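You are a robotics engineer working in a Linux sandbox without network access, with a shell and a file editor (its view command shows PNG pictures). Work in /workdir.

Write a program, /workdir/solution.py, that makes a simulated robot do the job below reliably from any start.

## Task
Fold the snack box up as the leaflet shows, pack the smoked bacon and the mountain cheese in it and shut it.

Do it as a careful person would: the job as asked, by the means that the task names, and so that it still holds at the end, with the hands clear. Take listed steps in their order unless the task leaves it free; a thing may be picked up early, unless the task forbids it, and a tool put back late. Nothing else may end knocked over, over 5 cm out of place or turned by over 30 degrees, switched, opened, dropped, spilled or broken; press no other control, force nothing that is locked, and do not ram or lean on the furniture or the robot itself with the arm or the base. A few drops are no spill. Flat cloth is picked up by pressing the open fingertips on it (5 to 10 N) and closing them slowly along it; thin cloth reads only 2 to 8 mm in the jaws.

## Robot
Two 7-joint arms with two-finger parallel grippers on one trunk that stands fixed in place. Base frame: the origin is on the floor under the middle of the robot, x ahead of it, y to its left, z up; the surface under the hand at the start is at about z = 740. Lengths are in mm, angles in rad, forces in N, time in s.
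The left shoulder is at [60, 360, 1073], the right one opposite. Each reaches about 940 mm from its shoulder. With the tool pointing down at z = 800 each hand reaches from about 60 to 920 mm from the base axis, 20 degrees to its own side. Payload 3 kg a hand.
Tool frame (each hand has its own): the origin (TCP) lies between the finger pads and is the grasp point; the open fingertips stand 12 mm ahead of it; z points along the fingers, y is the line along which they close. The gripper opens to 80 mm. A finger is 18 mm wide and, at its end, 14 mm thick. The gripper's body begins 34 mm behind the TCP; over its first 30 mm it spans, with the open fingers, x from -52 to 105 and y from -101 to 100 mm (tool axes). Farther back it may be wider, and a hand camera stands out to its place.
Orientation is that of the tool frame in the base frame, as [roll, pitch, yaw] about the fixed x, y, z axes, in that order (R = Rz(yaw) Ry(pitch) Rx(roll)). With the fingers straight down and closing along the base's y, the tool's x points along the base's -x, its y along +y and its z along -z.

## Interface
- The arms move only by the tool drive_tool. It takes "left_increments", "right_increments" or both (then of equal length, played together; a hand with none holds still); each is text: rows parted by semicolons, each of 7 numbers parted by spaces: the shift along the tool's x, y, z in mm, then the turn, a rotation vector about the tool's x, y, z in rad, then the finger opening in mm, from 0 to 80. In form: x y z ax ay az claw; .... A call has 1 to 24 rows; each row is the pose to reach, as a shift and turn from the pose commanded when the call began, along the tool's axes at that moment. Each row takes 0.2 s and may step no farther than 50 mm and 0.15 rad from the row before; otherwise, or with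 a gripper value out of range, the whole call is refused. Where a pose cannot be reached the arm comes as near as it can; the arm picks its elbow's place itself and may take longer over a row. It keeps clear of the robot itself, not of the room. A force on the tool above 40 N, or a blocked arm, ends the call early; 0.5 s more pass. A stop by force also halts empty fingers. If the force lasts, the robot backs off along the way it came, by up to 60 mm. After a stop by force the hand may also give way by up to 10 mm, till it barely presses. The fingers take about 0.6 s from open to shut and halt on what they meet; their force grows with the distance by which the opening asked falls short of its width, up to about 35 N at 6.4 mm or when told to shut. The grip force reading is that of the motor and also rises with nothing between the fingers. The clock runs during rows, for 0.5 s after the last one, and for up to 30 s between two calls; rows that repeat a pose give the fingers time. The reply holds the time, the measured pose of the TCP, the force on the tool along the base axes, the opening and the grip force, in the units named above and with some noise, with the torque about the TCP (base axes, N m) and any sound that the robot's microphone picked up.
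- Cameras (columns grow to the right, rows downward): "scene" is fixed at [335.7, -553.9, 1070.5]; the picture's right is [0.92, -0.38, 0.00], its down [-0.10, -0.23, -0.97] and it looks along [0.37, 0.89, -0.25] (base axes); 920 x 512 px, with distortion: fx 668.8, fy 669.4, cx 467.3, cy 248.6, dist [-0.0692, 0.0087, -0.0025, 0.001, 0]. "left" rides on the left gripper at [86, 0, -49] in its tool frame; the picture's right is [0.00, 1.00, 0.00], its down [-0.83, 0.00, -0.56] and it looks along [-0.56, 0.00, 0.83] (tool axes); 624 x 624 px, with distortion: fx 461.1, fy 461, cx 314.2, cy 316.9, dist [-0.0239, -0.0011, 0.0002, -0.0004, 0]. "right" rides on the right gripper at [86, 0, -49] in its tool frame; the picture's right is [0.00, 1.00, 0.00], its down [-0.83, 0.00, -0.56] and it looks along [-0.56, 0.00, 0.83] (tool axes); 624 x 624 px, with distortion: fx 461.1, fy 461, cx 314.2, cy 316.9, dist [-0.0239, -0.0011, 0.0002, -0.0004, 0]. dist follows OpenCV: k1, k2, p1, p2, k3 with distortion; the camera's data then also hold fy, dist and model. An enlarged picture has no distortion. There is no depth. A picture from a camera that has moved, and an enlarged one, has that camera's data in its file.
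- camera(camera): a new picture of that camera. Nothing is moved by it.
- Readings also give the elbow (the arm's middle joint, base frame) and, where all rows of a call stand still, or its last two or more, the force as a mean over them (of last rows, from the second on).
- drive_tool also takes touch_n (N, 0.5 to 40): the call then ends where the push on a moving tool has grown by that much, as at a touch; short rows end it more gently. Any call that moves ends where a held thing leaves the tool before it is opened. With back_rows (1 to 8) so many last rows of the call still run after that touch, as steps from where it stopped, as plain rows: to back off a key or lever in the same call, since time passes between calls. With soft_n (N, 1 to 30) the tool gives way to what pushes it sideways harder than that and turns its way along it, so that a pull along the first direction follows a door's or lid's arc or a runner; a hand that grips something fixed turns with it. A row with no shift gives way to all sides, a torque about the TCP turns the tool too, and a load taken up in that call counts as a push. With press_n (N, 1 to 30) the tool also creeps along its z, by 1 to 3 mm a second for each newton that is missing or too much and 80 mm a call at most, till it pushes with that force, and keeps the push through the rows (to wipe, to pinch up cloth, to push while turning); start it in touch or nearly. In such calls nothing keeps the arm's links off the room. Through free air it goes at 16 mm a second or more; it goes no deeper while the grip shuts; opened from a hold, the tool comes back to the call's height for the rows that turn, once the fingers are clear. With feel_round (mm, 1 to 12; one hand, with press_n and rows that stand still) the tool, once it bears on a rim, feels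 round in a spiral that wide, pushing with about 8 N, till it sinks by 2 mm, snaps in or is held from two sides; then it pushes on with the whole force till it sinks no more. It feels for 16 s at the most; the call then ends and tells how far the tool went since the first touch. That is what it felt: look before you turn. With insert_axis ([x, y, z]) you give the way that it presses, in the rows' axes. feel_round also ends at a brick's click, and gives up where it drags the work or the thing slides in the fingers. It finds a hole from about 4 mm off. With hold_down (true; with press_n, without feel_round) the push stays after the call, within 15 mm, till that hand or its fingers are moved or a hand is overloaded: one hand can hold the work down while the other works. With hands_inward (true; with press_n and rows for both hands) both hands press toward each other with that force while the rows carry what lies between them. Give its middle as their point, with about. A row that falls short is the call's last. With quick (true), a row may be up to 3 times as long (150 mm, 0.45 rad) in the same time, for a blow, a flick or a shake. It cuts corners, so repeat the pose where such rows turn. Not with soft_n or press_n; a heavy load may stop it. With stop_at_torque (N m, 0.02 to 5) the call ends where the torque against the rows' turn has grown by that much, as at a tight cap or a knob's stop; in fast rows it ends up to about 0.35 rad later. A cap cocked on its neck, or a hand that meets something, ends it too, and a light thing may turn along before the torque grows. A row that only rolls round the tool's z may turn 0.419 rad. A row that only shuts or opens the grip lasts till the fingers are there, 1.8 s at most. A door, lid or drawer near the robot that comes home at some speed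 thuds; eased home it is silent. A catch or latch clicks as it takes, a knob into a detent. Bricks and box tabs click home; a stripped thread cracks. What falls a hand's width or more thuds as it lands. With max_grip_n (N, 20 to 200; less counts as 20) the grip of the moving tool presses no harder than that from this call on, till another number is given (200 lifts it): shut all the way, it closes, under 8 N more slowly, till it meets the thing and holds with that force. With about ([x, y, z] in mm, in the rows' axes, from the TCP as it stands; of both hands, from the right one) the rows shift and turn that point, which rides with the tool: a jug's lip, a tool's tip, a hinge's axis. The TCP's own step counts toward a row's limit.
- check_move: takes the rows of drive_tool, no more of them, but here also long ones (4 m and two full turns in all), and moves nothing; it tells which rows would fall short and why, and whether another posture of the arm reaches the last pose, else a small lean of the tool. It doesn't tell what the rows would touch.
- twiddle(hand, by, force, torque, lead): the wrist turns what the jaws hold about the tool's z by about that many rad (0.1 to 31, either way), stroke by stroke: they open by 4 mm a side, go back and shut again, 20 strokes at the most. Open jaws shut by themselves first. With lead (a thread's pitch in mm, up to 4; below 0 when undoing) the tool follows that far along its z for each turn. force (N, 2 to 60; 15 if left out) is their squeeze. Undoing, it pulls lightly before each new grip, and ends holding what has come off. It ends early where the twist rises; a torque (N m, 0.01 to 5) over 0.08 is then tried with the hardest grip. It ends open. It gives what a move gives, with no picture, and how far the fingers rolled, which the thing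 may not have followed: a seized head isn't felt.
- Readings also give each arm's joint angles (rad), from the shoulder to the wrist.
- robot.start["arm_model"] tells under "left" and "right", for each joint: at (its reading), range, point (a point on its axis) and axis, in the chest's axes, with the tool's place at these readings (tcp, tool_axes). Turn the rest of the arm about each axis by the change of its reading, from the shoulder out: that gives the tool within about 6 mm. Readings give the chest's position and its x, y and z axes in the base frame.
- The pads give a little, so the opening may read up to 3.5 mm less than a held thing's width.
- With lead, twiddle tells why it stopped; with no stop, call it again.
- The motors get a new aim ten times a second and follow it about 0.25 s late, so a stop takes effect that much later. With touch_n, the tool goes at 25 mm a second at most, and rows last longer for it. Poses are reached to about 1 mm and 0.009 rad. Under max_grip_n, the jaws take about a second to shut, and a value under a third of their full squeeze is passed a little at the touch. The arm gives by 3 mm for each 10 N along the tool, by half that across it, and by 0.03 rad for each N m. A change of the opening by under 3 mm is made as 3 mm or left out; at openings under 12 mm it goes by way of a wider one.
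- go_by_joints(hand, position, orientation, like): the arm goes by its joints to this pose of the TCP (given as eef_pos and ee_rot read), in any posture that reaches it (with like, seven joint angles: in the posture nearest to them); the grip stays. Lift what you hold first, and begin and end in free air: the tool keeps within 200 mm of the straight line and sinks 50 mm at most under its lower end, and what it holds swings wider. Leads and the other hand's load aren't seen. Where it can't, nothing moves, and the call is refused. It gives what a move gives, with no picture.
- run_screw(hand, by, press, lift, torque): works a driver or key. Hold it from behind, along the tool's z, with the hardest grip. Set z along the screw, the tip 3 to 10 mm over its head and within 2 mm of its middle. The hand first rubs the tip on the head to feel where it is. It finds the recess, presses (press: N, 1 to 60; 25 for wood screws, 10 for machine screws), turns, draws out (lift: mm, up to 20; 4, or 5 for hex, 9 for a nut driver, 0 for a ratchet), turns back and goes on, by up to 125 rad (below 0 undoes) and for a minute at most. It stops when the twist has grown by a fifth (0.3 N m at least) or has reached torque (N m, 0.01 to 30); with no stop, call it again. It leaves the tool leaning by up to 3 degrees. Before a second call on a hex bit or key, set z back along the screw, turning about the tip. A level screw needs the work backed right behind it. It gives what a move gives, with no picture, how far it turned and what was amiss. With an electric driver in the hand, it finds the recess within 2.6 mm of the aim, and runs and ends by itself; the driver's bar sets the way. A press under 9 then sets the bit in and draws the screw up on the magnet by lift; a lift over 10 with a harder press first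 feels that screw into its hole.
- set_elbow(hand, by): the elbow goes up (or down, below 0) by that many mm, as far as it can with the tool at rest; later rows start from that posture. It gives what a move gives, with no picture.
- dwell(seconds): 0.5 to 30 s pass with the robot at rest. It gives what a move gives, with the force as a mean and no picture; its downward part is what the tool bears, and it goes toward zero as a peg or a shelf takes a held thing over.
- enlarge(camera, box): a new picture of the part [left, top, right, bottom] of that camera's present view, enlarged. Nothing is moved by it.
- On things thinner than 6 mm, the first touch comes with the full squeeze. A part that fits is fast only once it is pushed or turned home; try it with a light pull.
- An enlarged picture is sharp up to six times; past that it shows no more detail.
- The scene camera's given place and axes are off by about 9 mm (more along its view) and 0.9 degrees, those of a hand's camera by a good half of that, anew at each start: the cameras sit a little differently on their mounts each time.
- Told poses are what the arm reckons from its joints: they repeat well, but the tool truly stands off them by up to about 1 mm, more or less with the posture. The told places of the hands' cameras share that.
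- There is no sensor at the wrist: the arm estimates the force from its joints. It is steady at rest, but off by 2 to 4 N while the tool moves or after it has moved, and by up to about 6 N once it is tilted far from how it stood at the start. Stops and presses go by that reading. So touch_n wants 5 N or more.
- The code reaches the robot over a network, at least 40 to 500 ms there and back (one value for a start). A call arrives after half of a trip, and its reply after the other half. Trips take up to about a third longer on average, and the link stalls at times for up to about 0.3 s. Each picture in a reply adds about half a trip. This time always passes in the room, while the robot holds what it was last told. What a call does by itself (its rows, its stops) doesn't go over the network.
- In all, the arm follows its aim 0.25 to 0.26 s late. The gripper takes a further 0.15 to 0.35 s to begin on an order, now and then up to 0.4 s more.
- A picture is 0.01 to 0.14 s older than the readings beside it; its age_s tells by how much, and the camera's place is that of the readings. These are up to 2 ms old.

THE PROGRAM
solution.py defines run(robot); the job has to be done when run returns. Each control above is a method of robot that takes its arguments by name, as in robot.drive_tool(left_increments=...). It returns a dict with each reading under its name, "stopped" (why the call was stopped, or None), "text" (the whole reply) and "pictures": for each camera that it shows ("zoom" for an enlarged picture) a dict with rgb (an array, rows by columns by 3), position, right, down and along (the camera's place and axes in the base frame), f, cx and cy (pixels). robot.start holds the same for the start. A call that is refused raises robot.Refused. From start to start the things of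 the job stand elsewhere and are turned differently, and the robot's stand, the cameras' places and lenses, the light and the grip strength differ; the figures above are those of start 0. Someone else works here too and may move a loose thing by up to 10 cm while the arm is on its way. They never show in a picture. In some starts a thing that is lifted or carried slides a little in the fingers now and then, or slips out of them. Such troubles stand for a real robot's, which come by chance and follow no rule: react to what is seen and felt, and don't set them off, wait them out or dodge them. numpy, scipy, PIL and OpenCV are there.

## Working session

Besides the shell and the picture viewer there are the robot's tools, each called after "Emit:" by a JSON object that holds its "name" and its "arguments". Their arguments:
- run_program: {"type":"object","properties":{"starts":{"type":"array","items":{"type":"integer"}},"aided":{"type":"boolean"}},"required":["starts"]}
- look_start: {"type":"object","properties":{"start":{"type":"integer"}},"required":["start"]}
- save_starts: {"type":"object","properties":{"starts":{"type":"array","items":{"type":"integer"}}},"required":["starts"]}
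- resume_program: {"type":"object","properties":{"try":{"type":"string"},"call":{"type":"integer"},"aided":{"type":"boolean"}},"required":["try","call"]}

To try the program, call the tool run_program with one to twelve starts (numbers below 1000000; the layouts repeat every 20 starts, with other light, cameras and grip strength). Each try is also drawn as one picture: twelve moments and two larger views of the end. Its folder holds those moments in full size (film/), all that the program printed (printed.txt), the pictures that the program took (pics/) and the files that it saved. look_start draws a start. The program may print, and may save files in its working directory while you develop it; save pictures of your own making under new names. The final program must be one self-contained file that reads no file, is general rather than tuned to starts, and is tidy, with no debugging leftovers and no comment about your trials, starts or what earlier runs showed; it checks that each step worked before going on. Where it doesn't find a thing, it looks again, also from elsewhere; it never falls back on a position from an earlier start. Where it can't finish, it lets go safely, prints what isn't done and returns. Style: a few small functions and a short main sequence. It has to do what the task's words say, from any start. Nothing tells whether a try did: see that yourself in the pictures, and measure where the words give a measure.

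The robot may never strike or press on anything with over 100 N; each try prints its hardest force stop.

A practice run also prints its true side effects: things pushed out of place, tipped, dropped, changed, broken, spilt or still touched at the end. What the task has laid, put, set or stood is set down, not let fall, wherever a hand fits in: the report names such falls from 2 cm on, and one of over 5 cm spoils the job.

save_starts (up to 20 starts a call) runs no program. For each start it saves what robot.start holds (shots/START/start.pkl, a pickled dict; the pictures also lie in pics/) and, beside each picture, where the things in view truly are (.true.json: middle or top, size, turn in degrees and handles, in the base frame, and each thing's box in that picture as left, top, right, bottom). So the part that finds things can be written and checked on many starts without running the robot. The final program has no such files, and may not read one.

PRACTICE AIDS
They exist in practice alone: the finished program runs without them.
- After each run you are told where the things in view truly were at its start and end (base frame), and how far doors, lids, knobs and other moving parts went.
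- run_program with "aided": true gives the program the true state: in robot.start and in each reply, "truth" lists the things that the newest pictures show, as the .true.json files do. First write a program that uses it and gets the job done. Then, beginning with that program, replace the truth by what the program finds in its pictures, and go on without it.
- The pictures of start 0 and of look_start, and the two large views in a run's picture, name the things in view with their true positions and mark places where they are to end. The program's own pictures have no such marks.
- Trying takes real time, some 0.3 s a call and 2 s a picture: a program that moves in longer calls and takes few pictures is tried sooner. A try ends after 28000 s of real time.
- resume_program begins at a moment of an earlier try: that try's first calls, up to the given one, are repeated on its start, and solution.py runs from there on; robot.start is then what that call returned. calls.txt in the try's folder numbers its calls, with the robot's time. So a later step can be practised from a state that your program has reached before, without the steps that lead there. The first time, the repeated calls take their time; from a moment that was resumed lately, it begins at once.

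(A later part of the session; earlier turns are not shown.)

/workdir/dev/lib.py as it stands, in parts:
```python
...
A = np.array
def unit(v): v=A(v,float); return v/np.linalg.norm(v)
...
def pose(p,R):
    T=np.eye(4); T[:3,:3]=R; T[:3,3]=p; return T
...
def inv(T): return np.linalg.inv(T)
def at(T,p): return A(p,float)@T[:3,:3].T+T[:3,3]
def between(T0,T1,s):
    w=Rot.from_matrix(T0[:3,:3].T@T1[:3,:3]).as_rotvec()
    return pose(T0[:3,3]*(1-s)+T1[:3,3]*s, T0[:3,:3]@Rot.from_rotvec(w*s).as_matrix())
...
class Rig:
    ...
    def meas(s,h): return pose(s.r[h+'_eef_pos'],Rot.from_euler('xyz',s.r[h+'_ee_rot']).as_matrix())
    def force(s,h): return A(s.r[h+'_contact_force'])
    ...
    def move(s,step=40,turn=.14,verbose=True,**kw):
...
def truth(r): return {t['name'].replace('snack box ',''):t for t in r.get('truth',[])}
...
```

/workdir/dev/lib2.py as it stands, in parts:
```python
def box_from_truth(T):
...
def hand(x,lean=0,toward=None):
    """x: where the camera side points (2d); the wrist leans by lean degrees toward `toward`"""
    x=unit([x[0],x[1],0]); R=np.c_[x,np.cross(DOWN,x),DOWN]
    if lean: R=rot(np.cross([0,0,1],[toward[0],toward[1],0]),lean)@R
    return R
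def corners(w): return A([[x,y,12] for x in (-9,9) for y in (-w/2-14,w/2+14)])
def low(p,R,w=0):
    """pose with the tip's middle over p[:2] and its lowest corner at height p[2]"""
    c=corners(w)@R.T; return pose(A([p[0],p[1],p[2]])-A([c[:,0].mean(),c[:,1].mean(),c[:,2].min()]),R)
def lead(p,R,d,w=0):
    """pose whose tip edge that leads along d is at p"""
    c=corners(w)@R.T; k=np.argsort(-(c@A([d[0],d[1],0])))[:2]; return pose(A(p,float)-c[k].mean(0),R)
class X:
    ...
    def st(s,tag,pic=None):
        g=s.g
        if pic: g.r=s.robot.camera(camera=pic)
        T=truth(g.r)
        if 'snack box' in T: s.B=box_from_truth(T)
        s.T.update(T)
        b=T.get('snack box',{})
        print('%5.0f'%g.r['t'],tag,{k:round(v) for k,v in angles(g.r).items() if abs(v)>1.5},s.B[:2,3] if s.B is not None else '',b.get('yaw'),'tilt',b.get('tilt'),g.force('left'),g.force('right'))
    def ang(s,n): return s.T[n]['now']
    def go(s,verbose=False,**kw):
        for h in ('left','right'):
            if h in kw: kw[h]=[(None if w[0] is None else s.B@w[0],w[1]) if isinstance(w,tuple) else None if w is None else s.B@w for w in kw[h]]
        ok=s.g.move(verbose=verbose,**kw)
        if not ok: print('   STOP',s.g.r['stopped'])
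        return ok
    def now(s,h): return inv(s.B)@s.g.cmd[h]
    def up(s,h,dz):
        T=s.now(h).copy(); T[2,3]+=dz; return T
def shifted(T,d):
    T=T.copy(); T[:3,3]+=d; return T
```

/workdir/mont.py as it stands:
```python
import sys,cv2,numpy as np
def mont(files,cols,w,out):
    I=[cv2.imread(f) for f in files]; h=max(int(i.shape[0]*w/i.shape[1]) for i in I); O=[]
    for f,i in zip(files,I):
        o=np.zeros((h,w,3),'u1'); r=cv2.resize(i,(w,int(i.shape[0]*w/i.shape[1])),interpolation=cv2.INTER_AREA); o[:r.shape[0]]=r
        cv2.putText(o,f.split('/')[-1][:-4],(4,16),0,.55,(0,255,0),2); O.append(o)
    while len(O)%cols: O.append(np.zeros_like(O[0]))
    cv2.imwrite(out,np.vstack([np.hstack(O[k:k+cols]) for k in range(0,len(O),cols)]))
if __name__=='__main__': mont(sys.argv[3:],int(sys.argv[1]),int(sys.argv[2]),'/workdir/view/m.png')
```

Emit:
{"name": "run_program", "arguments": {"starts": [6], "aided": true}}

```text
start 6: the program crashed; ended at 32 s after 12 calls; force stops 1, the hardest at 40 N; side effects: snack box is still touched; picture: runs/014_start6/film.png
truly, at the start (base frame, mm): snack box middle [680.0, 127.0, 741.0], turned 0.0 degrees; smoked bacon middle [702.0, -226.0, 757.0], turned -87.0 degrees; snack box inside top [680.0, 129.0, 743.0], turned 0.0 degrees; mountain cheese middle [610.0, -231.0, 757.0], turned -87.0 degrees; snack box left back ear middle [564.0, 247.0, 741.0], turned to 0.0 degrees (shut 90.0, open 0.0); snack box left side middle [565.0, 127.0, 741.0], turned to 0.0 degrees (shut 90.0, open 0.0); snack box back wall middle [680.0, 248.0, 741.0], turned to -0.0 degrees (shut 90.0, open 0.0); snack box left lid wing middle [573.0, 366.0, 741.0], turned to 0.0 degrees (shut 90.0, open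 0.0); picnic board middle [656.0, -228.0, 744.0], turned -87.0 degrees; snack box lid middle [679.0, 364.0, 741.0], turned to 0.0 degrees (shut 90.0, open 0.0); snack box left front ear middle [566.0, 4.0, 741.0], turned to -0.0 degrees (shut 90.0, open 0.0); snack box inner wall middle [682.0, -48.0, 741.0], turned to 0.0 degrees (shut 90.0, open 0.0); snack box right back ear middle [795.0, 248.0, 741.0], turned to 0.0 degrees (shut 90.0, open 0.0); snack box front wall middle [681.0, 7.0, 741.0], turned to -0.0 degrees (shut 90.0, open 0.0); snack box wall top middle [681.0, -21.0, 741.0], turned to -0.0 degrees (shut 90.0, open 0.0); snack box right side middle [796.0, 128.0, 741.0], turned to 0.0 degrees (shut 90.0, open 0.0)
truly, at the end (base frame, mm): snack box middle [638.0, 113.0, 741.0], turned -5.0 degrees; smoked bacon middle [702.0, -226.0, 757.0], turned -87.0 degrees; snack box inside top [638.0, 114.0, 743.0], turned -5.0 degrees; mountain cheese middle [610.0, -231.0, 757.0], turned -87.0 degrees; snack box left side middle [523.0, 123.0, 742.0], turned to 0.0 degrees (shut 90.0, open 0.0); snack box front wall middle [627.0, -8.0, 742.0], turned to 0.0 degrees (shut 90.0, open 0.0); snack box wall top middle [624.0, -35.0, 742.0], turned to 0.0 degrees (shut 90.0, open 0.0); snack box right side middle [753.0, 102.0, 742.0], turned to 0.0 degrees (shut 90.0, open 0.0); snack box left back ear middle [534.0, 243.0, 742.0], turned to 0.3 degrees (shut 90.0, open 0.0); snack box right front ear middle [742.0, -20.0, 742.0], turned to 0.0 degrees (shut 90.0, open 0.0); snack box inner wall middle [622.0, -62.0, 742.0], turned to 0.0 degrees (shut 90.0, open 0.0); snack box left front ear middle [512.0, 1.0, 742.0], turned to 0.1 degrees (shut 90.0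, open 0.0); snack box back wall middle [649.0, 233.0, 741.0], turned to -0.0 degrees (shut 90.0, open 0.0); snack box right back ear middle [764.0, 222.0, 742.0], turned to 0.0 degrees (shut 90.0, open 0.0); snack box left lid wing middle [554.0, 361.0, 742.0], turned to 0.0 degrees (shut 90.0, open 0.0); snack box lid middle [659.0, 348.0, 741.0], turned to -0.0 degrees (shut 90.0, open 0.0)
truly, parts that move: snack box left back ear turns from 90 (shut) to 0 (open) degrees: 0 at the start, 0 to 0.3 on the way, 0.3 at the end; snack box left side turns from 90 (shut) to 0 (open) degrees: 0 at the start, 0 to 0.4 on the way, 0 at the end; snack box back wall turns from 90 (shut) to 0 (open) degrees: -0 at the start, -0 to -0 on the way, -0 at the end; snack box left lid wing turns from 90 (shut) to 0 (open) degrees: 0 at the start, 0 to 0 on the way, 0 at the end; snack box lid turns from 90 (shut) to 0 (open) degrees: 0 at the start, 0 to 0 on the way, -0 at the end; snack box left front ear turns from 90 (shut) to 0 (open) degrees: -0 at the start, -0 to 0.1 on the way, 0.1 at the end; snack box inner wall turns from 90 (shut) to 0 (open) degrees: 0 at the start, 0 to 0 on the way, 0 at the end; snack box right back ear turns from 90 (shut) to 0 (open) degrees: 0 at the start, 0 to 0 on the way, 0 at the end
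    0 start {} [680.3 127.5] 0.0 tilt 0 [ 0.1 -0.1 -0.1] [ 0.  -0.1 -0.1]
    6 press {} [680.8 127.6] 0.0 tilt 0 [ 1.1 -0.7 -0.3] [-3.7 -0.9 13. ]
    9 dragged {} [618.7 113.8] -5.0 tilt 0 [ 1.1 -1.  -0.4] [ 4.2  0.7 10. ]
   10 up {} [617.9 113.2] -5.0 tilt 0 [ 1.  -0.9 -0.4] [0.1 1.9 1.6]
   14 hold {} [617.8 113.7] -5.0 tilt 0 [ 1.2 -1.  -0.5] [-6.6 -2.3 22.6]
   STOP stopped in row 4 (left hand): the force on the tool passed its limit at 40 N (the readings are from after the stop); the commanded pose is now the measured one
   20 pushed {} [623.8 113. ] -6.0 tilt 0 [ 0.4 -0.7  0.1] [-0.6  2.4  3.2]
   24 65 {} [637.9 112.4] -5.0 tilt 0 [ 0.  -1.4 -0.8] [-1.3  2.8  3.3]
   26 free {} [637.9 112.4] -5.0 tilt 0 [ 2.7 -1.1 -1. ] [-1.2  2.8  3.1]
  !! ['left hand out of reach, approached as far as the arm can: row 22 (row 22: the arm would meet the other arm; short by 4.0 mm and 0.0 rad)']
Traceback (most recent call last):
  File "solution.py", line 145, in run
    crease(x,'left',(-91.5,10),(-1,0),47.5,hand([-1,0]),'left side',w=30)
    ~~~~~~^^^^^^^^^^^^^^^^^^^^^^^^^^^^^^^^^^^^^^^^^^^^^^^^^^^^^^^^^^^^^^^
  File "solution.py", line 132, in crease
    x.go(**{h:[Q(a) for a in np.arange(a0-15,top+1,6)]+[Q(top),None]},step=10); x.st('top')
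    ~~~~^^^^^^^^^^^^^^^^^^^^^^^^^^^^^^^^^^^^^^^^^^^^^^^^^^^^^^^^^^^^^^^^^^^^^^
  File "solution.py", line 110, in go
    ok=s.g.move(verbose=verbose,**kw)
  File "solution.py", line 58, in move
    if any('out of reach' in l or 'short' in l for l in odd): raise Exception('short')
                                                              ^^^^^^^^^^^^^^^^^^^^^^^^
Exception: short
```

```bash
cd /workdir && cat > dev/e6.py <<'E'
def run(robot):
    x=X(robot); g=x.g
    x.go(left=[(low([0,60,100],hand([-1,0])),0)])
    for nm,R,w in (('flat',hand([-1,0]),0),('pitch',hand([-1,0],15,[1,0]),0),('roll',hand([-1,0],20,[0,1]),0)):
        for dz,step in ((1.5,6),(1.5,30),(8,6),(8,30)):
            x.B=pose(x.B[:3,3],np.eye(3))
            x.go(left=[(low([0,20,12],R,w),w)]); f0=g.force('left')
            x.go(left=[low([0,20,3-dz],R,w)],step=4); f1=g.force('left')
            out=[]
            for d in ([-60,0,0],[60,0,0]):
                b0=box_from_truth(truth(g.r)); p0=g.meas('left')[:3,3]
                g.move(left=[shifted(g.cmd['left'],d)],step=step,verbose=False)
                b1=box_from_truth(truth(g.r)); D=inv(b0)@b1
                out+=[g.meas('left')[:3,3]-p0,at(b1@inv(b0),p0)[:2]-p0[:2],round(np.degrees(np.arctan2(D[1,0],D[0,0])),1),g.force('left')]
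            print(nm,dz,step,f0,f1,*out)
            x.go(left=[x.up('left',20)],step=10); x.B=box_from_truth(truth(g.r))
E
cat dev/lib.py dev/lib2.py dev/e6.py > solution.py
```

```text
(no output)
```

Emit:
{"name": "run_program", "arguments": {"starts": [6], "aided": true}}

```text
start 6: the program ran to its end; ended at 105 s after 61 calls; force stops 5, the hardest at 50 N; side effects: none; picture: runs/015_start6/film.png
truly, at the start (base frame, mm): snack box middle [680.0, 127.0, 741.0], turned 0.0 degrees; smoked bacon middle [702.0, -226.0, 757.0], turned -87.0 degrees; snack box inside top [680.0, 129.0, 743.0], turned 0.0 degrees; mountain cheese middle [610.0, -231.0, 757.0], turned -87.0 degrees; snack box left back ear middle [564.0, 247.0, 741.0], turned to 0.0 degrees (shut 90.0, open 0.0); snack box left side middle [565.0, 127.0, 741.0], turned to 0.0 degrees (shut 90.0, open 0.0); snack box back wall middle [680.0, 248.0, 741.0], turned to -0.0 degrees (shut 90.0, open 0.0); snack box left lid wing middle [573.0, 366.0, 741.0], turned to 0.0 degrees (shut 90.0, open 0.0); picnic board middle [656.0, -228.0, 744.0], turned -87.0 degrees; snack box lid middle [679.0, 364.0, 741.0], turned to 0.0 degrees (shut 90.0, open 0.0); snack box left front ear middle [566.0, 4.0, 741.0], turned to -0.0 degrees (shut 90.0, open 0.0); snack box inner wall middle [682.0, -48.0, 741.0], turned to 0.0 degrees (shut 90.0, open 0.0); snack box right back ear middle [795.0, 248.0, 741.0], turned to 0.0 degrees (shut 90.0, open 0.0); snack box front wall middle [681.0, 7.0, 741.0], turned to -0.0 degrees (shut 90.0, open 0.0); snack box wall top middle [681.0, -21.0, 741.0], turned to -0.0 degrees (shut 90.0, open 0.0); snack box right side middle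 [796.0, 128.0, 741.0], turned to 0.0 degrees (shut 90.0, open 0.0)
truly, at the end (base frame, mm): snack box middle [501.0, 107.0, 742.0], turned -11.0 degrees; smoked bacon middle [702.0, -226.0, 757.0], turned -87.0 degrees; snack box inside top [502.0, 108.0, 743.0], turned -11.0 degrees; mountain cheese middle [610.0, -231.0, 757.0], turned -87.0 degrees; snack box back wall middle [523.0, 225.0, 741.0], turned to -0.0 degrees (shut 90.0, open 0.0); snack box left side middle [388.0, 128.0, 742.0], turned to 0.1 degrees (shut 90.0, open 0.0); snack box right side middle [615.0, 86.0, 742.0], turned to 0.1 degrees (shut 90.0, open 0.0); snack box left back ear middle [410.0, 246.0, 742.0], turned to 0.2 degrees (shut 90.0, open 0.0); snack box front wall middle [479.0, -12.0, 742.0], turned to 0.0 degrees (shut 90.0, open 0.0); snack box right back ear middle [637.0, 204.0, 742.0], turned to 0.1 degrees (shut 90.0, open 0.0); snack box wall top middle [474.0, -39.0, 742.0], turned to -0.0 degrees (shut 90.0, open 0.0); snack box left front ear middle [365.0, 8.0, 741.0], turned to -0.1 degrees (shut 90.0, open 0.0); snack box right front ear middle [593.0, -35.0, 742.0], turned to 0.1 degrees (shut 90.0, open 0.0); snack box inner wall middle [469.0, -65.0, 742.0], turned to 0.0 degrees (shut 90.0, open 0.0); snack box lid middle [545.0, 339.0, 741.0], turned to -0.0 degrees (shut 90.0, open 0.0); snack box left lid wing middle [441.0, 362.0, 742.0], turned to 0.0 degrees (shut 90.0, open 0.0)
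truly, parts that move: snack box left back ear turns from 90 (shut) to 0 (open) degrees: 0 at the start, 0 to 0.2 on the way, 0.2 at the end; snack box left side turns from 90 (shut) to 0 (open) degrees: 0 at the start, 0 to 0.1 on the way, 0.1 at the end; snack box back wall turns from 90 (shut) to 0 (open) degrees: -0 at the start, -0 to -0 on the way, -0 at the end; snack box left lid wing turns from 90 (shut) to 0 (open) degrees: 0 at the start, 0 to 0 on the way, 0 at the end; snack box lid turns from 90 (shut) to 0 (open) degrees: 0 at the start, 0 to 0 on the way, -0 at the end; snack box left front ear turns from 90 (shut) to 0 (open) degrees: -0 at the start, -0.1 to -0 on the way, -0.1 at the end; snack box inner wall turns from 90 (shut) to 0 (open) degrees: 0 at the start, 0 to 0 on the way, 0 at the end; snack box right back ear turns from 90 (shut) to 0 (open) degrees: 0 at the start, 0 to 0.1 on the way, 0.1 at the end
    0 start {} [680.3 127.5] 0.0 tilt 0 [ 0.1 -0.1 -0.1] [ 0.  -0.1 -0.1]
flat 1.5 6 [ 0.9 -0.6  0.7] [-0.3 -0.3  4.4] [-59.6   0.8   0.5] [-52.8  -0.7] -3.6 [2.  0.  6.8] [58.8  0.  -0.1] [40.2 -0.7] 2.2 [-2.8 -1.   4.2]
flat 1.5 30 [ 1.8 -0.4 -0.2] [ 0.6 -0.6  2.8] [-59.7  -0.7   0. ] [-43.1  -1.1] -1.8 [ 4.2 -1.   2.9] [25.2  0.5  0. ] [14.6 -0.8] 0.5 [1.1 0.  0. ]
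flat 8 6 [ 0.3 -0.7 -0.8] [-5.7  2.  17.8] [-54.7  -0.2   0.1] [-52.4  -1.1] -2.7 [ 7.7 -0.5 14.5] [53.9 -1.4 -0.1] [51.2 -1.4] 2.1 [-8.7 -2.  15.8]
flat 8 30 [ 0.8 -0.3 -0.6] [-6.2  2.1 18.1] [-55.   -0.6   0.2] [-53.3  -1.1] -2.3 [ 8.  -0.5 15.5] [ 2.  -0.2  0.1] [ 1.6 -0.3] 0.0 [-1.2 -1.3  1.9]
pitch 1.5 6 [-0.2 -0.8  0. ] [-0.6  0.8  4.7] [-59.7  -0.1   0.2] [-37.4  -0.5] -2.2 [ 4.5 -2.1  4.2] [58.9  0.1 -0.1] [34.2 -1.1] 1.6 [-3.3 -1.6  6.5]
pitch 1.5 30 [ 2.1 -0.5 -0.6] [ 0.6 -0.1  4.1] [-60.    0.6   0.2] [-30.   -0.2] -1.8 [3.6 0.1 2.8] [24.7 -1.  -0.2] [11.6 -1. ] 0.8 [ 0.9 -1.4 -0.3]
pitch 8 6 [ 0.4 -0.4 -0.8] [-6.8  2.8 20. ] [-55.1  -0.3   0.4] [-52.8  -0.4] -2.6 [ 8.3 -1.3 13. ] [54.2 -1.2  0.1] [52.5 -1.5] 2.2 [-8.6 -1.7 19.2]
pitch 8 30 [ 1.3 -1.2 -1.2] [-6.6  2.6 18.9] [-54.9  -0.6   0. ] [-48.7  -0.8] -2.1 [ 8.6 -2.4 13.9] [26.5 -1.9  0.3] [25.7 -1.1] 1.1 [ 1.1 -1.1 -1.3]
roll 1.5 6 [ 1.3 -0.9 -1.3] [-0.3 -0.3  4.6] [-58.8   0.    0.2] [-54.8  -1.5] -2.7 [ 4.5 -0.4  2.8] [58.3  0.1 -0.3] [55.3 -1.7] 2.0 [-2.2 -0.5  4.6]
roll 1.5 30 [ 2.3 -0.6 -0.1] [ 1.3 -2.5  4.1] [-59.6   0.   -0.1] [-49.   -1.5] -1.7 [ 3.8 -1.   2.8] [59.2 -0.2 -0.1] [29.1 -2. ] 0.7 [-1.5  2.3  5.1]
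roll 8 6 [ 2.2 -1.  -0.3] [-3.5  1.1 17.7] [-54.3   0.4   0.1] [-53.3  -0.1] -1.2 [ 8.7  0.4 15.1] [53.6 -0.8 -0.3] [52.6 -1.1] 0.7 [-8.2  1.2 17.9]
roll 8 30 [ 1.7 -0.7 -0.6] [-3.6  0.  17.9] [-54.6   0.5  -0.1] [-53.2  -0.1] -0.9 [ 8.8 -0.8 14. ] [31.4 -1.2  1.5] [30.9 -1.1] 0.3 [0.2 0.8 2.8]
```

```bash
cd /workdir
cat >> dev/lib2.py <<'E'
def crease(x,h,hinge,out,depth,R,name,top=143,w=0,lift=True,pre=16,hold=0):
    hinge=A([*hinge,0.]); out=A([*out,0.]); Z=A([0,0,1.])
    P=lambda r,z: lead(hinge+out*r+Z*z,R,-out,w)
    if lift:
        x.go(**{h:[(P(depth+8,80),w),P(depth+6,12)]})
        x.go(**{h:[P(depth+5,-.3)]},step=4)
        x.go(**{h:[P(depth-pre,-.3)]},step=5); x.st('pushed')
        x.go(**{h:[P(depth*np.cos(t)-pre+t*3,depth*np.sin(t)-.3) for t in np.radians(np.arange(5,66,5))]},step=6); x.st('65')
        x.go(**{h:[P(depth+8,25)]},step=8); x.st('free')
    a0=x.ang(name)
    def Q(a):
        t=np.radians(a)
        if a<=90: return P(depth*np.cos(t)+1.5*np.sin(t),max(2,depth*np.sin(t)-8))
        return P((depth-8)*np.cos(t)+1.5*np.sin(t),1.5+(depth-9)*np.sin(t)-1.5*np.cos(t))
    x.go(**{h:[Q(a) for a in np.arange(a0-15,top+1,6)]+[Q(top),None]},step=10); x.st('top')
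    if hold: x.g.r=x.robot.dwell(seconds=hold)
    x.go(**{h:[Q(a) for a in np.arange(top,top-70,-10)]+[shifted(Q(top-70),[0,0,40])]},step=20); x.st('rest')
def drag(x,G,vl=200,vr=-60):
    RH=hand([0,1],25,[0,-1]); RL=hand([-1,0],15,[0,1])
    H=lambda z: low([0,vr,z],RH,0); L=lambda z: low([0,vl,z],RL,0)
    B0=x.B.copy()
    x.go(right=[(H(100),0),H(12)],left=[(L(100),0),L(12)])
    x.go(right=[H(-4)],left=[L(-4)],step=4); x.st('press')
    n=int(max(np.linalg.norm(at(G,p)-at(B0,p)) for p in ([0,vl,0],[0,vr,0]))/6)+1
    S=[inv(B0)@between(B0,G,(k+1)/n) for k in range(n)]
    x.go(right=[s@H(-4) for s in S],left=[s@L(-4) for s in S]); x.st('dragged')
    x.go(right=[x.up('right',30)],left=[x.up('left',30)],step=10); x.st('up')
E
cat > dev/e5.py <<'E'
def run(robot):
    x=X(robot)
    drag(x,pose([628,115,740],np.eye(3)))
    RH=hand([0,1],35,[0,-1])
    H=lambda u,v,z: low([u,v,z],RH,70)
    x.go(right=[(H(30,-45,15),70)],left=[x.up('left',60)])
    x.go(right=[H(30,-45,-7)],step=4); x.st('hold')
    crease(x,'left',(-91.5,10),(-1,0),47.5,hand([-1,0],8,[-1,0]),'left side',w=0)
    x.go(left=[x.up('left',100)],right=[x.up('right',70)]); x.st('side1','scene')
E
cat dev/lib.py dev/lib2.py dev/e5.py > solution.py
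```

```text
(no output)
```

Emit:
{"name": "run_program", "arguments": {"starts": [6], "aided": true}}

```text
start 6: the program crashed; ended at 39 s after 16 calls; force stops 1, the hardest at 48 N; side effects: none; picture: runs/016_start6/film.png
truly, at the start (base frame, mm): snack box middle [680.0, 127.0, 741.0], turned 0.0 degrees; smoked bacon middle [702.0, -226.0, 757.0], turned -87.0 degrees; snack box inside top [680.0, 129.0, 743.0], turned 0.0 degrees; mountain cheese middle [610.0, -231.0, 757.0], turned -87.0 degrees; snack box left back ear middle [564.0, 247.0, 741.0], turned to 0.0 degrees (shut 90.0, open 0.0); snack box left side middle [565.0, 127.0, 741.0], turned to 0.0 degrees (shut 90.0, open 0.0); snack box back wall middle [680.0, 248.0, 741.0], turned to -0.0 degrees (shut 90.0, open 0.0); snack box left lid wing middle [573.0, 366.0, 741.0], turned to 0.0 degrees (shut 90.0, open 0.0); picnic board middle [656.0, -228.0, 744.0], turned -87.0 degrees; snack box lid middle [679.0, 364.0, 741.0], turned to 0.0 degrees (shut 90.0, open 0.0); snack box left front ear middle [566.0, 4.0, 741.0], turned to -0.0 degrees (shut 90.0, open 0.0); snack box inner wall middle [682.0, -48.0, 741.0], turned to 0.0 degrees (shut 90.0, open 0.0); snack box right back ear middle [795.0, 248.0, 741.0], turned to 0.0 degrees (shut 90.0, open 0.0); snack box front wall middle [681.0, 7.0, 741.0], turned to -0.0 degrees (shut 90.0, open 0.0); snack box wall top middle [681.0, -21.0, 741.0], turned to -0.0 degrees (shut 90.0, open 0.0); snack box right side middle [796.0, 128.0, 741.0], turned to 0.0 degrees (shut 90.0, open 0.0)
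truly, at the end (base frame, mm): snack box middle [649.0, 116.0, 742.0], turned 0.0 degrees; smoked bacon middle [702.0, -226.0, 757.0], turned -87.0 degrees; snack box inside top [649.0, 118.0, 743.0], turned 0.0 degrees; mountain cheese middle [610.0, -231.0, 757.0], turned -87.0 degrees; snack box front wall middle [648.0, -5.0, 742.0], turned to 0.0 degrees (shut 90.0, open 0.0); snack box wall top middle [648.0, -32.0, 742.0], turned to 0.0 degrees (shut 90.0, open 0.0); snack box right side middle [764.0, 115.0, 742.0], turned to 0.0 degrees (shut 90.0, open 0.0); snack box right front ear middle [763.0, -7.0, 742.0], turned to 0.0 degrees (shut 90.0, open 0.0); snack box inner wall middle [647.0, -59.0, 742.0], turned to 0.0 degrees (shut 90.0, open 0.0); snack box left side middle [533.0, 117.0, 742.0], turned to 0.0 degrees (shut 90.0, open 0.0); snack box left front ear middle [532.0, -6.0, 742.0], turned to 0.1 degrees (shut 90.0, open 0.0); snack box back wall middle [649.0, 237.0, 741.0], turned to -0.0 degrees (shut 90.0, open 0.0); snack box right back ear middle [765.0, 236.0, 742.0], turned to 0.0 degrees (shut 90.0, open 0.0); snack box left back ear middle [534.0, 237.0, 742.0], turned to 0.3 degrees (shut 90.0, open 0.0); leaflet middle [950.0, 117.0, 873.0], turned -94.0 degrees; snack box left lid wing middle [544.0, 356.0, 742.0], turned to 0.1 degrees (shut 90.0, open 0.0)
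truly, parts that move: snack box left back ear turns from 90 (shut) to 0 (open) degrees: 0 at the start, 0 to 0.3 on the way, 0.3 at the end; snack box left side turns from 90 (shut) to 0 (open) degrees: 0 at the start, 0 to 0 on the way, 0 at the end; snack box back wall turns from 90 (shut) to 0 (open) degrees: -0 at the start, -0 to -0 on the way, -0 at the end; snack box left lid wing turns from 90 (shut) to 0 (open) degrees: 0 at the start, 0 to 0.1 on the way, 0.1 at the end; snack box lid turns from 90 (shut) to 0 (open) degrees: 0 at the start, 0 to 0 on the way, -0 at the end; snack box left front ear turns from 90 (shut) to 0 (open) degrees: -0 at the start, -0 to 0.1 on the way, 0.1 at the end; snack box inner wall turns from 90 (shut) to 0 (open) degrees: 0 at the start, 0 to 0 on the way, 0 at the end; snack box right back ear turns from 90 (shut) to 0 (open) degrees: 0 at the start, 0 to 0 on the way, 0 at the end
    0 start {} [680.3 127.5] 0.0 tilt 0 [ 0.1 -0.1 -0.1] [ 0.  -0.1 -0.1]
    6 press {} [680.6 127.5] 0.0 tilt 0 [-2.6 -0.3 11.9] [-5.9 -1.5 15. ]
    8 dragged {} [636.1 116.2] 1.0 tilt 0 [ 6.1  0.9 10.3] [ 4.8  1.  13.5]
   10 up {} [634.5 115.6] 1.0 tilt 0 [ 1.1 -1.5 -1. ] [0.3 1.7 1.7]
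   14 hold {} [634.6 115.7] 1.0 tilt 0 [ 1.5 -0.7 -2. ] [-4.9  0.3 20.5]
   STOP stopped in row 3 (left hand): the force on the tool passed its limit at 48 N (the readings are from after the stop); the commanded pose is now the measured one
   20 pushed {} [634.8 115.7] 1.0 tilt 0 [-0.9  2.   5.9] [-3.3  0.7  7.9]
   24 65 {} [647.5 116.2] -1.0 tilt 0 [-1.  -2.4 -1.3] [-0.6  2.   6.3]
   26 free {} [647.5 116.2] -1.0 tilt 0 [ 1.3 -0.6 -0.5] [-0.7  1.8  6. ]
   34 top {} [650.8 115. ] 0.0 tilt 0 [-20.6  -0.2  15.7] [14.6  1.4  0.5]
   37 rest {} [648.5 116. ] 0.0 tilt 0 [ 0.6 -1.2 -1. ] [1.8 0.6 4.8]
Traceback (most recent call last):
  File "solution.py", line 153, in run
    x.go(left=[x.up('left',100)],right=[x.up('right',70)]); x.st('side1','scene')
                                                            ~~~~^^^^^^^^^^^^^^^^^
  File "solution.py", line 105, in st
    print('%5.0f'%g.r['t'],tag,{k:round(v) for k,v in angles(g.r).items() if abs(v)>1.5},s.B[:2,3] if s.B is not None else '',b.get('yaw'),'tilt',b.get('tilt'),g.force('left'),g.force('right'))
                  ~~~^^^^^
KeyError: 't'
```

```bash
cd /workdir && sed -i "s/print('%5.0f'%g.r\['t'\],tag/print('%5.0f'%g.r.get('t',0),tag/; s/if pic: g.r=s.robot.camera(camera=pic)/if pic: g.r={**g.r,**s.robot.camera(camera=pic)}/" dev/lib2.py && cat >> dev/lib2.py <<'E'
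def pair(x,half,depth,v,top=143,pre=6,names=('left side','right side'),hold=0):
    def P(h,r,z,roll):
        s=1 if h=='left' else -1
        T=lead([s*(half+r),v,0],hand([s,0],roll,[0,s]),[-s,0]); c=corners(0)@T[:3,:3].T
        k=np.argmin(c[:,2]); T[2,3]=z-c[k,2]
        T[1,3]=v-c[:,1].mean()*(1-min(1,roll/10))-c[k,1]*min(1,roll/10)
        return T
    L=lambda r,z,roll=0: P('left',r,z,roll); R=lambda r,z,roll=10: P('right',r,z,roll)
    x.go(left=[(L(depth+6,90),0)],right=[(R(depth+6,90),0)])
    x.go(left=[L(depth+5,8)],right=[R(depth+5,8)])
    x.go(left=[L(depth+5,-1.5)],right=[R(depth+5,-8)],step=4); x.st('down')
    x.go(left=[L(depth-pre,-1.5)],right=[R(depth-pre,-8)],step=4); x.st('pushed')
    for a0,a1 in ((3,16),(16,31),(31,51)):
        ts=np.radians(np.arange(a0+1,a1,4))
        x.go(left=[L(depth*np.cos(t)-pre,depth*np.sin(t)-1) for t in ts],right=[R(depth*np.cos(t)-pre,depth*np.sin(t)-8) for t in ts]); x.st('arc%d'%a1)
    ts=np.radians(np.arange(42,9,-8))
    x.go(left=[L(depth*np.cos(t)-pre*t,depth*np.sin(t)-1) for t in ts]+[L(depth+5,5)],right=[R(depth*np.cos(t)-pre*t,depth*np.sin(t)-8) for t in ts]+[R(depth+5,5)]); x.st('free')
    def Q(a):
        t=np.radians(a); roll=np.interp(a,[30,100],[0,20])
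        if a<=90: return depth*np.cos(t)+1.5*np.sin(t)-3,max(3,depth*np.sin(t)-10),roll
        return (depth-9)*np.cos(t)+1.5*np.sin(t)-3,1.5+(depth-11)*np.sin(t)-1.5*np.cos(t),roll
    for rng in (np.arange(10,91,6),list(np.arange(96,top,6))+[top,top]):
        x.go(left=[L(*Q(a)) for a in rng],right=[R(*Q(a)[:2],max(10,Q(a)[2])) for a in rng]); x.st('to %d'%rng[-1])
    x.st('top','scene')
    if hold: x.g.r=x.robot.dwell(seconds=hold)
    rng=np.arange(top,60,-10)
    x.go(left=[L(*Q(a)) for a in rng],right=[R(*Q(a)[:2],max(10,Q(a)[2])) for a in rng]); x.st('rest')
    x.go(left=[x.up('left',80)],right=[x.up('right',80)])
E
cat > dev/e5.py <<'E'
def run(robot):
    x=X(robot)
    drag(x,pose([570,115,740],np.eye(3)))
    x.go(left=[x.up('left',60)],right=[x.up('right',60)])
    T=x.now('left'); x.go(left=[low([60,150,120],hand([0,1])),low([150,60,100],hand([1,0]))],right=[low([-150,-60,100],hand([-1,0]))])
    pair(x,91.5,47.5,0)
E
cat dev/lib.py dev/lib2.py dev/e5.py > solution.py
```

```text
(no output)
```

Emit:
{"name": "run_program", "arguments": {"starts": [6], "aided": true}}

```text
start 6: the program ran to its end; ended at 44 s after 19 calls; force stops 1, the hardest at 43 N; side effects: none; picture: runs/017_start6/film.png
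truly, at the start (base frame, mm): snack box middle [680.0, 127.0, 741.0], turned 0.0 degrees; smoked bacon middle [702.0, -226.0, 757.0], turned -87.0 degrees; snack box inside top [680.0, 129.0, 743.0], turned 0.0 degrees; mountain cheese middle [610.0, -231.0, 757.0], turned -87.0 degrees; snack box left back ear middle [564.0, 247.0, 741.0], turned to 0.0 degrees (shut 90.0, open 0.0); snack box left side middle [565.0, 127.0, 741.0], turned to 0.0 degrees (shut 90.0, open 0.0); snack box back wall middle [680.0, 248.0, 741.0], turned to -0.0 degrees (shut 90.0, open 0.0); snack box left lid wing middle [573.0, 366.0, 741.0], turned to 0.0 degrees (shut 90.0, open 0.0); picnic board middle [656.0, -228.0, 744.0], turned -87.0 degrees; snack box lid middle [679.0, 364.0, 741.0], turned to 0.0 degrees (shut 90.0, open 0.0); snack box left front ear middle [566.0, 4.0, 741.0], turned to -0.0 degrees (shut 90.0, open 0.0); snack box inner wall middle [682.0, -48.0, 741.0], turned to 0.0 degrees (shut 90.0, open 0.0); snack box right back ear middle [795.0, 248.0, 741.0], turned to 0.0 degrees (shut 90.0, open 0.0); snack box front wall middle [681.0, 7.0, 741.0], turned to -0.0 degrees (shut 90.0, open 0.0); snack box wall top middle [681.0, -21.0, 741.0], turned to -0.0 degrees (shut 90.0, open 0.0); snack box right side middle [796.0, 128.0, 741.0], turned to 0.0 degrees (shut 90.0, open 0.0)
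truly, at the end (base frame, mm): snack box middle [574.0, 122.0, 742.0], turned 1.0 degrees; smoked bacon middle [702.0, -226.0, 757.0], turned -87.0 degrees; snack box inside top [574.0, 124.0, 743.0], turned 1.0 degrees; mountain cheese middle [610.0, -231.0, 757.0], turned -87.0 degrees; snack box left side middle [458.0, 121.0, 741.0], turned to -1.0 degrees (shut 90.0, open 0.0); snack box right side middle [690.0, 124.0, 742.0], turned to -0.0 degrees (shut 90.0, open 0.0); snack box left back ear middle [457.0, 241.0, 742.0], turned to 1.2 degrees (shut 90.0, open 0.0); snack box right front ear middle [691.0, 1.0, 742.0], turned to 0.0 degrees (shut 90.0, open 0.0); snack box right back ear middle [688.0, 244.0, 742.0], turned to 1.2 degrees (shut 90.0, open 0.0); snack box left front ear middle [460.0, -2.0, 742.0], turned to 0.6 degrees (shut 90.0, open 0.0); snack box back wall middle [572.0, 243.0, 742.0], turned to -0.1 degrees (shut 90.0, open 0.0); snack box front wall middle [575.0, 2.0, 742.0], turned to -0.0 degrees (shut 90.0, open 0.0); snack box wall top middle [576.0, -26.0, 742.0], turned to 0.1 degrees (shut 90.0, open 0.0); snack box inner wall middle [576.0, -53.0, 742.0], turned to 0.1 degrees (shut 90.0, open 0.0); leaflet middle [950.0, 117.0, 873.0], turned -94.0 degrees; snack box left lid wing middle [465.0, 360.0, 742.0], turned to 0.1 degrees (shut 90.0, open 0.0)
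truly, parts that move: snack box left back ear turns from 90 (shut) to 0 (open) degrees: 0 at the start, 0 to 1.2 on the way, 1.2 at the end; snack box left side turns from 90 (shut) to 0 (open) degrees: 0 at the start, -1.9 to 0 on the way, -1 at the end; snack box back wall turns from 90 (shut) to 0 (open) degrees: -0 at the start, -1.9 to -0 on the way, -0.1 at the end; snack box left lid wing turns from 90 (shut) to 0 (open) degrees: 0 at the start, 0 to 0.1 on the way, 0.1 at the end; snack box lid turns from 90 (shut) to 0 (open) degrees: 0 at the start, 0 to 0.1 on the way, 0.1 at the end; snack box left front ear turns from 90 (shut) to 0 (open) degrees: -0 at the start, -0 to 0.6 on the way, 0.6 at the end; snack box inner wall turns from 90 (shut) to 0 (open) degrees: 0 at the start, 0 to 0.1 on the way, 0.1 at the end; snack box right back ear turns from 90 (shut) to 0 (open) degrees: 0 at the start, 0 to 1.2 on the way, 1.2 at the end
    0 start {} [680.3 127.5] 0.0 tilt 0 [ 0.1 -0.1 -0.1] [ 0.  -0.1 -0.1]
    6 press {} [680.6 127.5] 0.0 tilt 0 [-2.9 -1.  12.2] [-5.5 -1.2 14.5]
   10 dragged {} [584.6 116.2] 1.0 tilt 0 [ 7.6  0.7 10.1] [ 5.3  2.2 14.5]
   12 up {} [582.7 116.2] 1.0 tilt 0 [ 0.9 -0.8 -2.3] [-0.7  0.9  0.7]
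   24 down {} [582.8 116.2] 1.0 tilt 0 [-1.8  0.1  3.5] [-0.1  1.5  1. ]
   26 pushed {'left side': -2} [582.  117.2] 1.0 tilt 0 [16.7 -0.3 -0.9] [-15.3  -0.6   4.6]
   27 arc16 {} [580.8 118.8] 1.0 tilt 1 [19.  -0.3 -2.7] [-17.5   0.6   1.7]
   29 arc31 {'back wall': -2} [579.  121.2] 1.0 tilt 2 [30.6 -2.  -1.8] [-28.9   0.1   1. ]
   STOP stopped in row 5 (left hand): the force on the tool passed its limit at 43 N (the readings are from after the stop); the commanded pose is now the measured one
   31 arc51 {} [577.4 122.8] 1.0 tilt 0 [ 0.4 -0.3 -0.5] [0.8 0.6 2.3]
   33 free {} [573.8 122.2] 1.0 tilt 0 [ 0.3 -0.8 -0.1] [ 0.9 -0.3  1.2]
   37 to 88 {} [573.8 122.3] 1.0 tilt 0 [ 1.2 -0.9 -1.2] [ 1.7 -0.6  0.4]
   40 to 143 {} [573.8 122.3] 1.0 tilt 0 [ 1.5 -1.  -0.5] [-0.2  0.3  2.3]
   40 top {} [573.8 122.3] 1.0 tilt 0 [ 1.5 -1.  -0.5] [-0.2  0.3  2.3]
   43 rest {} [573.8 122.2] 1.0 tilt 0 [-0.2 -1.1 -0.6] [0.7 1.5 2. ]
```

```bash
cd /workdir
python3 - <<'E'
s=open('dev/lib2.py').read()
s=s[:s.index('def crease(')]+s[s.index('def drag('):s.index('def pair(')]
s+='''
def tip(R,p,d,w=0):
    """fingertips reach p along the level direction d, their lowest corner is at p's height and abreast of p"""
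    c=corners(w)@R.T; d=unit([d[0],d[1],0]); t=A([-d[1],d[0],0]); k=np.exp(-(c[:,2]-c[:,2].min())/1.5)
    return pose(A(p,float)-d*(c@d).max()-t*(k@(c@t)/k.sum())-A([0,0,c[:,2].min()]),R)
SIDE={'left':1,'right':-1}
def flank(h,roll): s=SIDE[h]; return hand([s,0],roll,[0,s])
def hold(x,h,R,p,w=0,deep=10):
    H=lambda z: tip(R,[p[0],p[1],z],[1,0],w) if w==0 else low([p[0],p[1],z],R,w)
    T=x.now(h); top=max(T[2,3],H(75)[2,3])
    x.go(**{h:[(shifted(T,[0,0,top-T[2,3]]),x.g.grip[h]),(shifted(H(75),[0,0,top-H(75)[2,3]]),w),H(12)]})
    x.go(**{h:[H(3-deep)]},step=4); x.st('hold')
def lift(x,h,R,hinge,out,depth,z0,pre,top=58):
    hinge=A([*hinge,0.]); out=A([*out,0.]); Z=A([0,0,1.])
    P=lambda r,z: tip(R,hinge+out*r+Z*z,-out)
    x.go(**{h:[(P(depth+6,70),0),P(depth+4,10)]})
    x.go(**{h:[P(depth+4,z0)]},step=4)
    x.go(**{h:[P(depth-pre,z0)]},step=4); x.st('pushed')
    ts=np.radians(np.arange(4,top+1,4*48/depth))
    x.go(**{h:[P(depth*np.cos(t)-pre,depth*np.sin(t)+z0) for t in ts]}); x.st('lifted')
    x.go(**{h:[P(depth+6,depth*.55)]},step=8); x.st('free')
def pair(x,half,depth,v,a0,top=143,hold=0):
    def Q(h,a):
        t=np.radians(a); roll=np.interp(a,[20,90],[10,20]); s=SIDE[h]
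        if a<=90: r,z=depth*np.cos(t)+1.5*np.sin(t)-3*np.sin(t),max(3,depth*np.sin(t)-12)
        else: r,z=(depth-11)*np.cos(t)+1.5*np.sin(t)-3*np.sin(t),1.5+(depth-13)*np.sin(t)+1.5*np.cos(t)
        return tip(flank(h,roll),[s*(half+r),v,z],[-s,0])
    both=lambda f: {h:f(h) for h in SIDE}
    S=lambda h,z: shifted(Q(h,a0),[SIDE[h]*12,0,z])
    x.go(**both(lambda h:[x.up(h,max(0,S(h,60)[2,3]-x.now(h)[2,3])),(S(h,60),0),S(h,0)]))
    for rng in (np.arange(a0,91,6),list(np.arange(96,top,6))+[top,top]):
        x.go(**both(lambda h:[Q(h,a) for a in rng]),step=10); x.st('to %d'%rng[-1])
    if hold: x.g.r=x.robot.dwell(seconds=hold); x.st('held')
    x.go(**both(lambda h:[Q(h,a) for a in np.arange(top,60,-10)])); x.st('rest')
    x.go(**both(lambda h:[x.up(h,70)]))
def ear(x,h,su,sv,R,top=145,z=27):
    hinge=A([su*91.5,sv*93.1,z]); c=corners(0)@R.T
    def P(a,off=0):
        t=np.radians(a); e=A([-su*np.sin(t),sv*np.cos(t),0]); n=A([su*np.cos(t),sv*np.sin(t),0]); m=c.mean(0)
        p=hinge+38*e+n*(1.5+off+((m-c)@n).max())
        return pose(p-A([m[0],m[1],c[:,2].min()]),R)
    x.go(**{h:[(shifted(P(-20,10),[0,0,50]),0),P(-20,10)]})
    x.go(**{h:[P(a) for a in list(np.arange(-10,top,10))+[top,top]]}); x.st('ear top')
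    x.go(**{h:[P(a) for a in np.arange(top,top-80,-15)]+[shifted(P(top-75),[0,0,50])]}); x.st('ear rest')
'''
open('dev/lib2.py','w').write(s)
E
cat > dev/e5.py <<'E'
def run(robot):
    x=X(robot)
    drag(x,pose([560,115,740],np.eye(3)))
    x.go(left=[x.up('left',60)],right=[x.up('right',60)])
    x.go(left=[low([60,150,120],hand([0,1])),low([150,60,100],hand([1,0]))],right=[low([-60,-60,100],flank('right',20))])
    hold(x,'right',flank('right',20),(0,0))
    lift(x,'left',flank('left',0),(91.5,0),(1,0),47.5,-1.5,12)
    x.go(left=[x.up('left',50)],right=[x.up('right',70),tip(flank('right',10),[-150,0,70],[1,0])]); x.st('far')
    hold(x,'left',flank('left',20),(15,0))
    lift(x,'right',flank('right',10),(-91.5,0),(-1,0),47.5,-8,10)
    x.go(left=[x.up('left',70)]); x.st('near')
    pair(x,91.5,47.5,0,25,top=140,hold=5)
    x.st('sides','scene')
E
cat dev/lib.py dev/lib2.py dev/e5.py > solution.py
```

```text
(no output)
```

Emit:
{"name": "run_program", "arguments": {"starts": [6], "aided": true}}

```text
start 6: the program crashed; ended at 27 s after 9 calls; force stops 0; side effects: snack box is still touched; picture: runs/018_start6/film.png
truly, at the start (base frame, mm): snack box middle [680.0, 127.0, 741.0], turned 0.0 degrees; smoked bacon middle [702.0, -226.0, 757.0], turned -87.0 degrees; snack box inside top [680.0, 129.0, 743.0], turned 0.0 degrees; mountain cheese middle [610.0, -231.0, 757.0], turned -87.0 degrees; snack box left back ear middle [564.0, 247.0, 741.0], turned to 0.0 degrees (shut 90.0, open 0.0); snack box left side middle [565.0, 127.0, 741.0], turned to 0.0 degrees (shut 90.0, open 0.0); snack box back wall middle [680.0, 248.0, 741.0], turned to -0.0 degrees (shut 90.0, open 0.0); snack box left lid wing middle [573.0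, 366.0, 741.0], turned to 0.0 degrees (shut 90.0, open 0.0); picnic board middle [656.0, -228.0, 744.0], turned -87.0 degrees; snack box lid middle [679.0, 364.0, 741.0], turned to 0.0 degrees (shut 90.0, open 0.0); snack box left front ear middle [566.0, 4.0, 741.0], turned to -0.0 degrees (shut 90.0, open 0.0); snack box inner wall middle [682.0, -48.0, 741.0], turned to 0.0 degrees (shut 90.0, open 0.0); snack box right back ear middle [795.0, 248.0, 741.0], turned to 0.0 degrees (shut 90.0, open 0.0); snack box front wall middle [681.0, 7.0, 741.0], turned to -0.0 degrees (shut 90.0, open 0.0); snack box wall top middle [681.0, -21.0, 741.0], turned to -0.0 degrees (shut 90.0, open 0.0); snack box right side middle [796.0, 128.0, 741.0], turned to 0.0 degrees (shut 90.0, open 0.0)
truly, at the end (base frame, mm): snack box middle [575.0, 117.0, 741.0], turned 2.0 degrees; smoked bacon middle [702.0, -226.0, 757.0], turned -87.0 degrees; snack box inside top [575.0, 119.0, 743.0], turned 2.0 degrees; mountain cheese middle [610.0, -231.0, 757.0], turned -87.0 degrees; snack box right side middle [691.0, 120.0, 742.0], turned to 0.0 degrees (shut 90.0, open 0.0); snack box left side middle [459.0, 114.0, 742.0], turned to 0.0 degrees (shut 90.0, open 0.0); snack box back wall middle [572.0, 238.0, 741.0], turned to 0.0 degrees (shut 90.0, open 0.0); snack box right back ear middle [687.0, 240.0, 742.0], turned to 0.0 degrees (shut 90.0, open 0.0); snack box right front ear middle [694.0, -2.0, 742.0], turned to 0.0 degrees (shut 90.0, open 0.0); snack box front wall middle [578.0, -4.0, 742.0], turned to 0.0 degrees (shut 90.0, open 0.0); snack box left back ear middle [456.0, 234.0, 742.0], turned to 0.0 degrees (shut 90.0, open 0.0); snack box wall top middle [579.0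, -31.0, 742.0], turned to -0.0 degrees (shut 90.0, open 0.0); snack box left front ear middle [463.0, -8.0, 742.0], turned to 0.0 degrees (shut 90.0, open 0.0); snack box inner wall middle [580.0, -58.0, 742.0], turned to -0.0 degrees (shut 90.0, open 0.0); leaflet middle [950.0, 117.0, 873.0], turned -94.0 degrees; snack box lid middle [569.0, 353.0, 741.0], turned to -0.0 degrees (shut 90.0, open 0.0)
truly, parts that move: snack box left back ear turns from 90 (shut) to 0 (open) degrees: 0 at the start, 0 to 0 on the way, 0 at the end; snack box left side turns from 90 (shut) to 0 (open) degrees: 0 at the start, 0 to 0 on the way, 0 at the end; snack box back wall turns from 90 (shut) to 0 (open) degrees: -0 at the start, -0 to -0 on the way, 0 at the end; snack box left lid wing turns from 90 (shut) to 0 (open) degrees: 0 at the start, 0 to 0 on the way, 0 at the end; snack box lid turns from 90 (shut) to 0 (open) degrees: 0 at the start, 0 to 0 on the way, -0 at the end; snack box left front ear turns from 90 (shut) to 0 (open) degrees: -0 at the start, -0 to -0 on the way, 0 at the end; snack box inner wall turns from 90 (shut) to 0 (open) degrees: 0 at the start, 0 to 0 on the way, -0 at the end; snack box right back ear turns from 90 (shut) to 0 (open) degrees: 0 at the start, 0 to 0 on the way, 0 at the end
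    0 start {} [680.3 127.5] 0.0 tilt 0 [ 0.1 -0.1 -0.1] [ 0.  -0.1 -0.1]
    6 press {} [680.6 127.5] 0.0 tilt 0 [-2.9 -1.  12.2] [-5.5 -1.2 14.5]
   11 dragged {} [575.7 116.6] 1.0 tilt 0 [7.9 1.3 9.9] [ 4.3  3.  12.9]
   13 up {} [574.2 116.5] 2.0 tilt 0 [ 0.4 -0.3 -2.4] [-0.4  1.8  1.4]
   24 hold {} [574.6 116.6] 2.0 tilt 0 [ 1.4 -1.1 -1.4] [-4.8 -3.4 17.7]
  !! ['left hand out of reach, approached as far as the arm can: row 4 (row 4: the arm would meet the other arm; short by 10.0 mm and 0.0 rad)', 'the left forearm leant on something, up to 8 N']
Traceback (most recent call last):
  File "solution.py", line 178, in run
    lift(x,'left',flank('left',0),(91.5,0),(1,0),47.5,-1.5,12)
    ~~~~^^^^^^^^^^^^^^^^^^^^^^^^^^^^^^^^^^^^^^^^^^^^^^^^^^^^^^
  File "solution.py", line 143, in lift
    x.go(**{h:[(P(depth+6,70),0),P(depth+4,10)]})
    ~~~~^^^^^^^^^^^^^^^^^^^^^^^^^^^^^^^^^^^^^^^^^
  File "solution.py", line 110, in go
    ok=s.g.move(verbose=verbose,**kw)
  File "solution.py", line 58, in move
    if any('out of reach' in l or 'short' in l for l in odd): raise Exception('short')
                                                              ^^^^^^^^^^^^^^^^^^^^^^^^
Exception: short
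```

```bash
cd /workdir && ls runs/018_start6/film; python3 mont.py 2 900 $(ls runs/018_start6/film/* | tail -4)
```

```text
00_0s.png
01_0s.png
02_6s.png
03_6s.png
04_11s.png
05_11s.png
06_20s.png
07_20s.png
08_27s.png
09_27s.png
10_27s.png
11_27s.png
```

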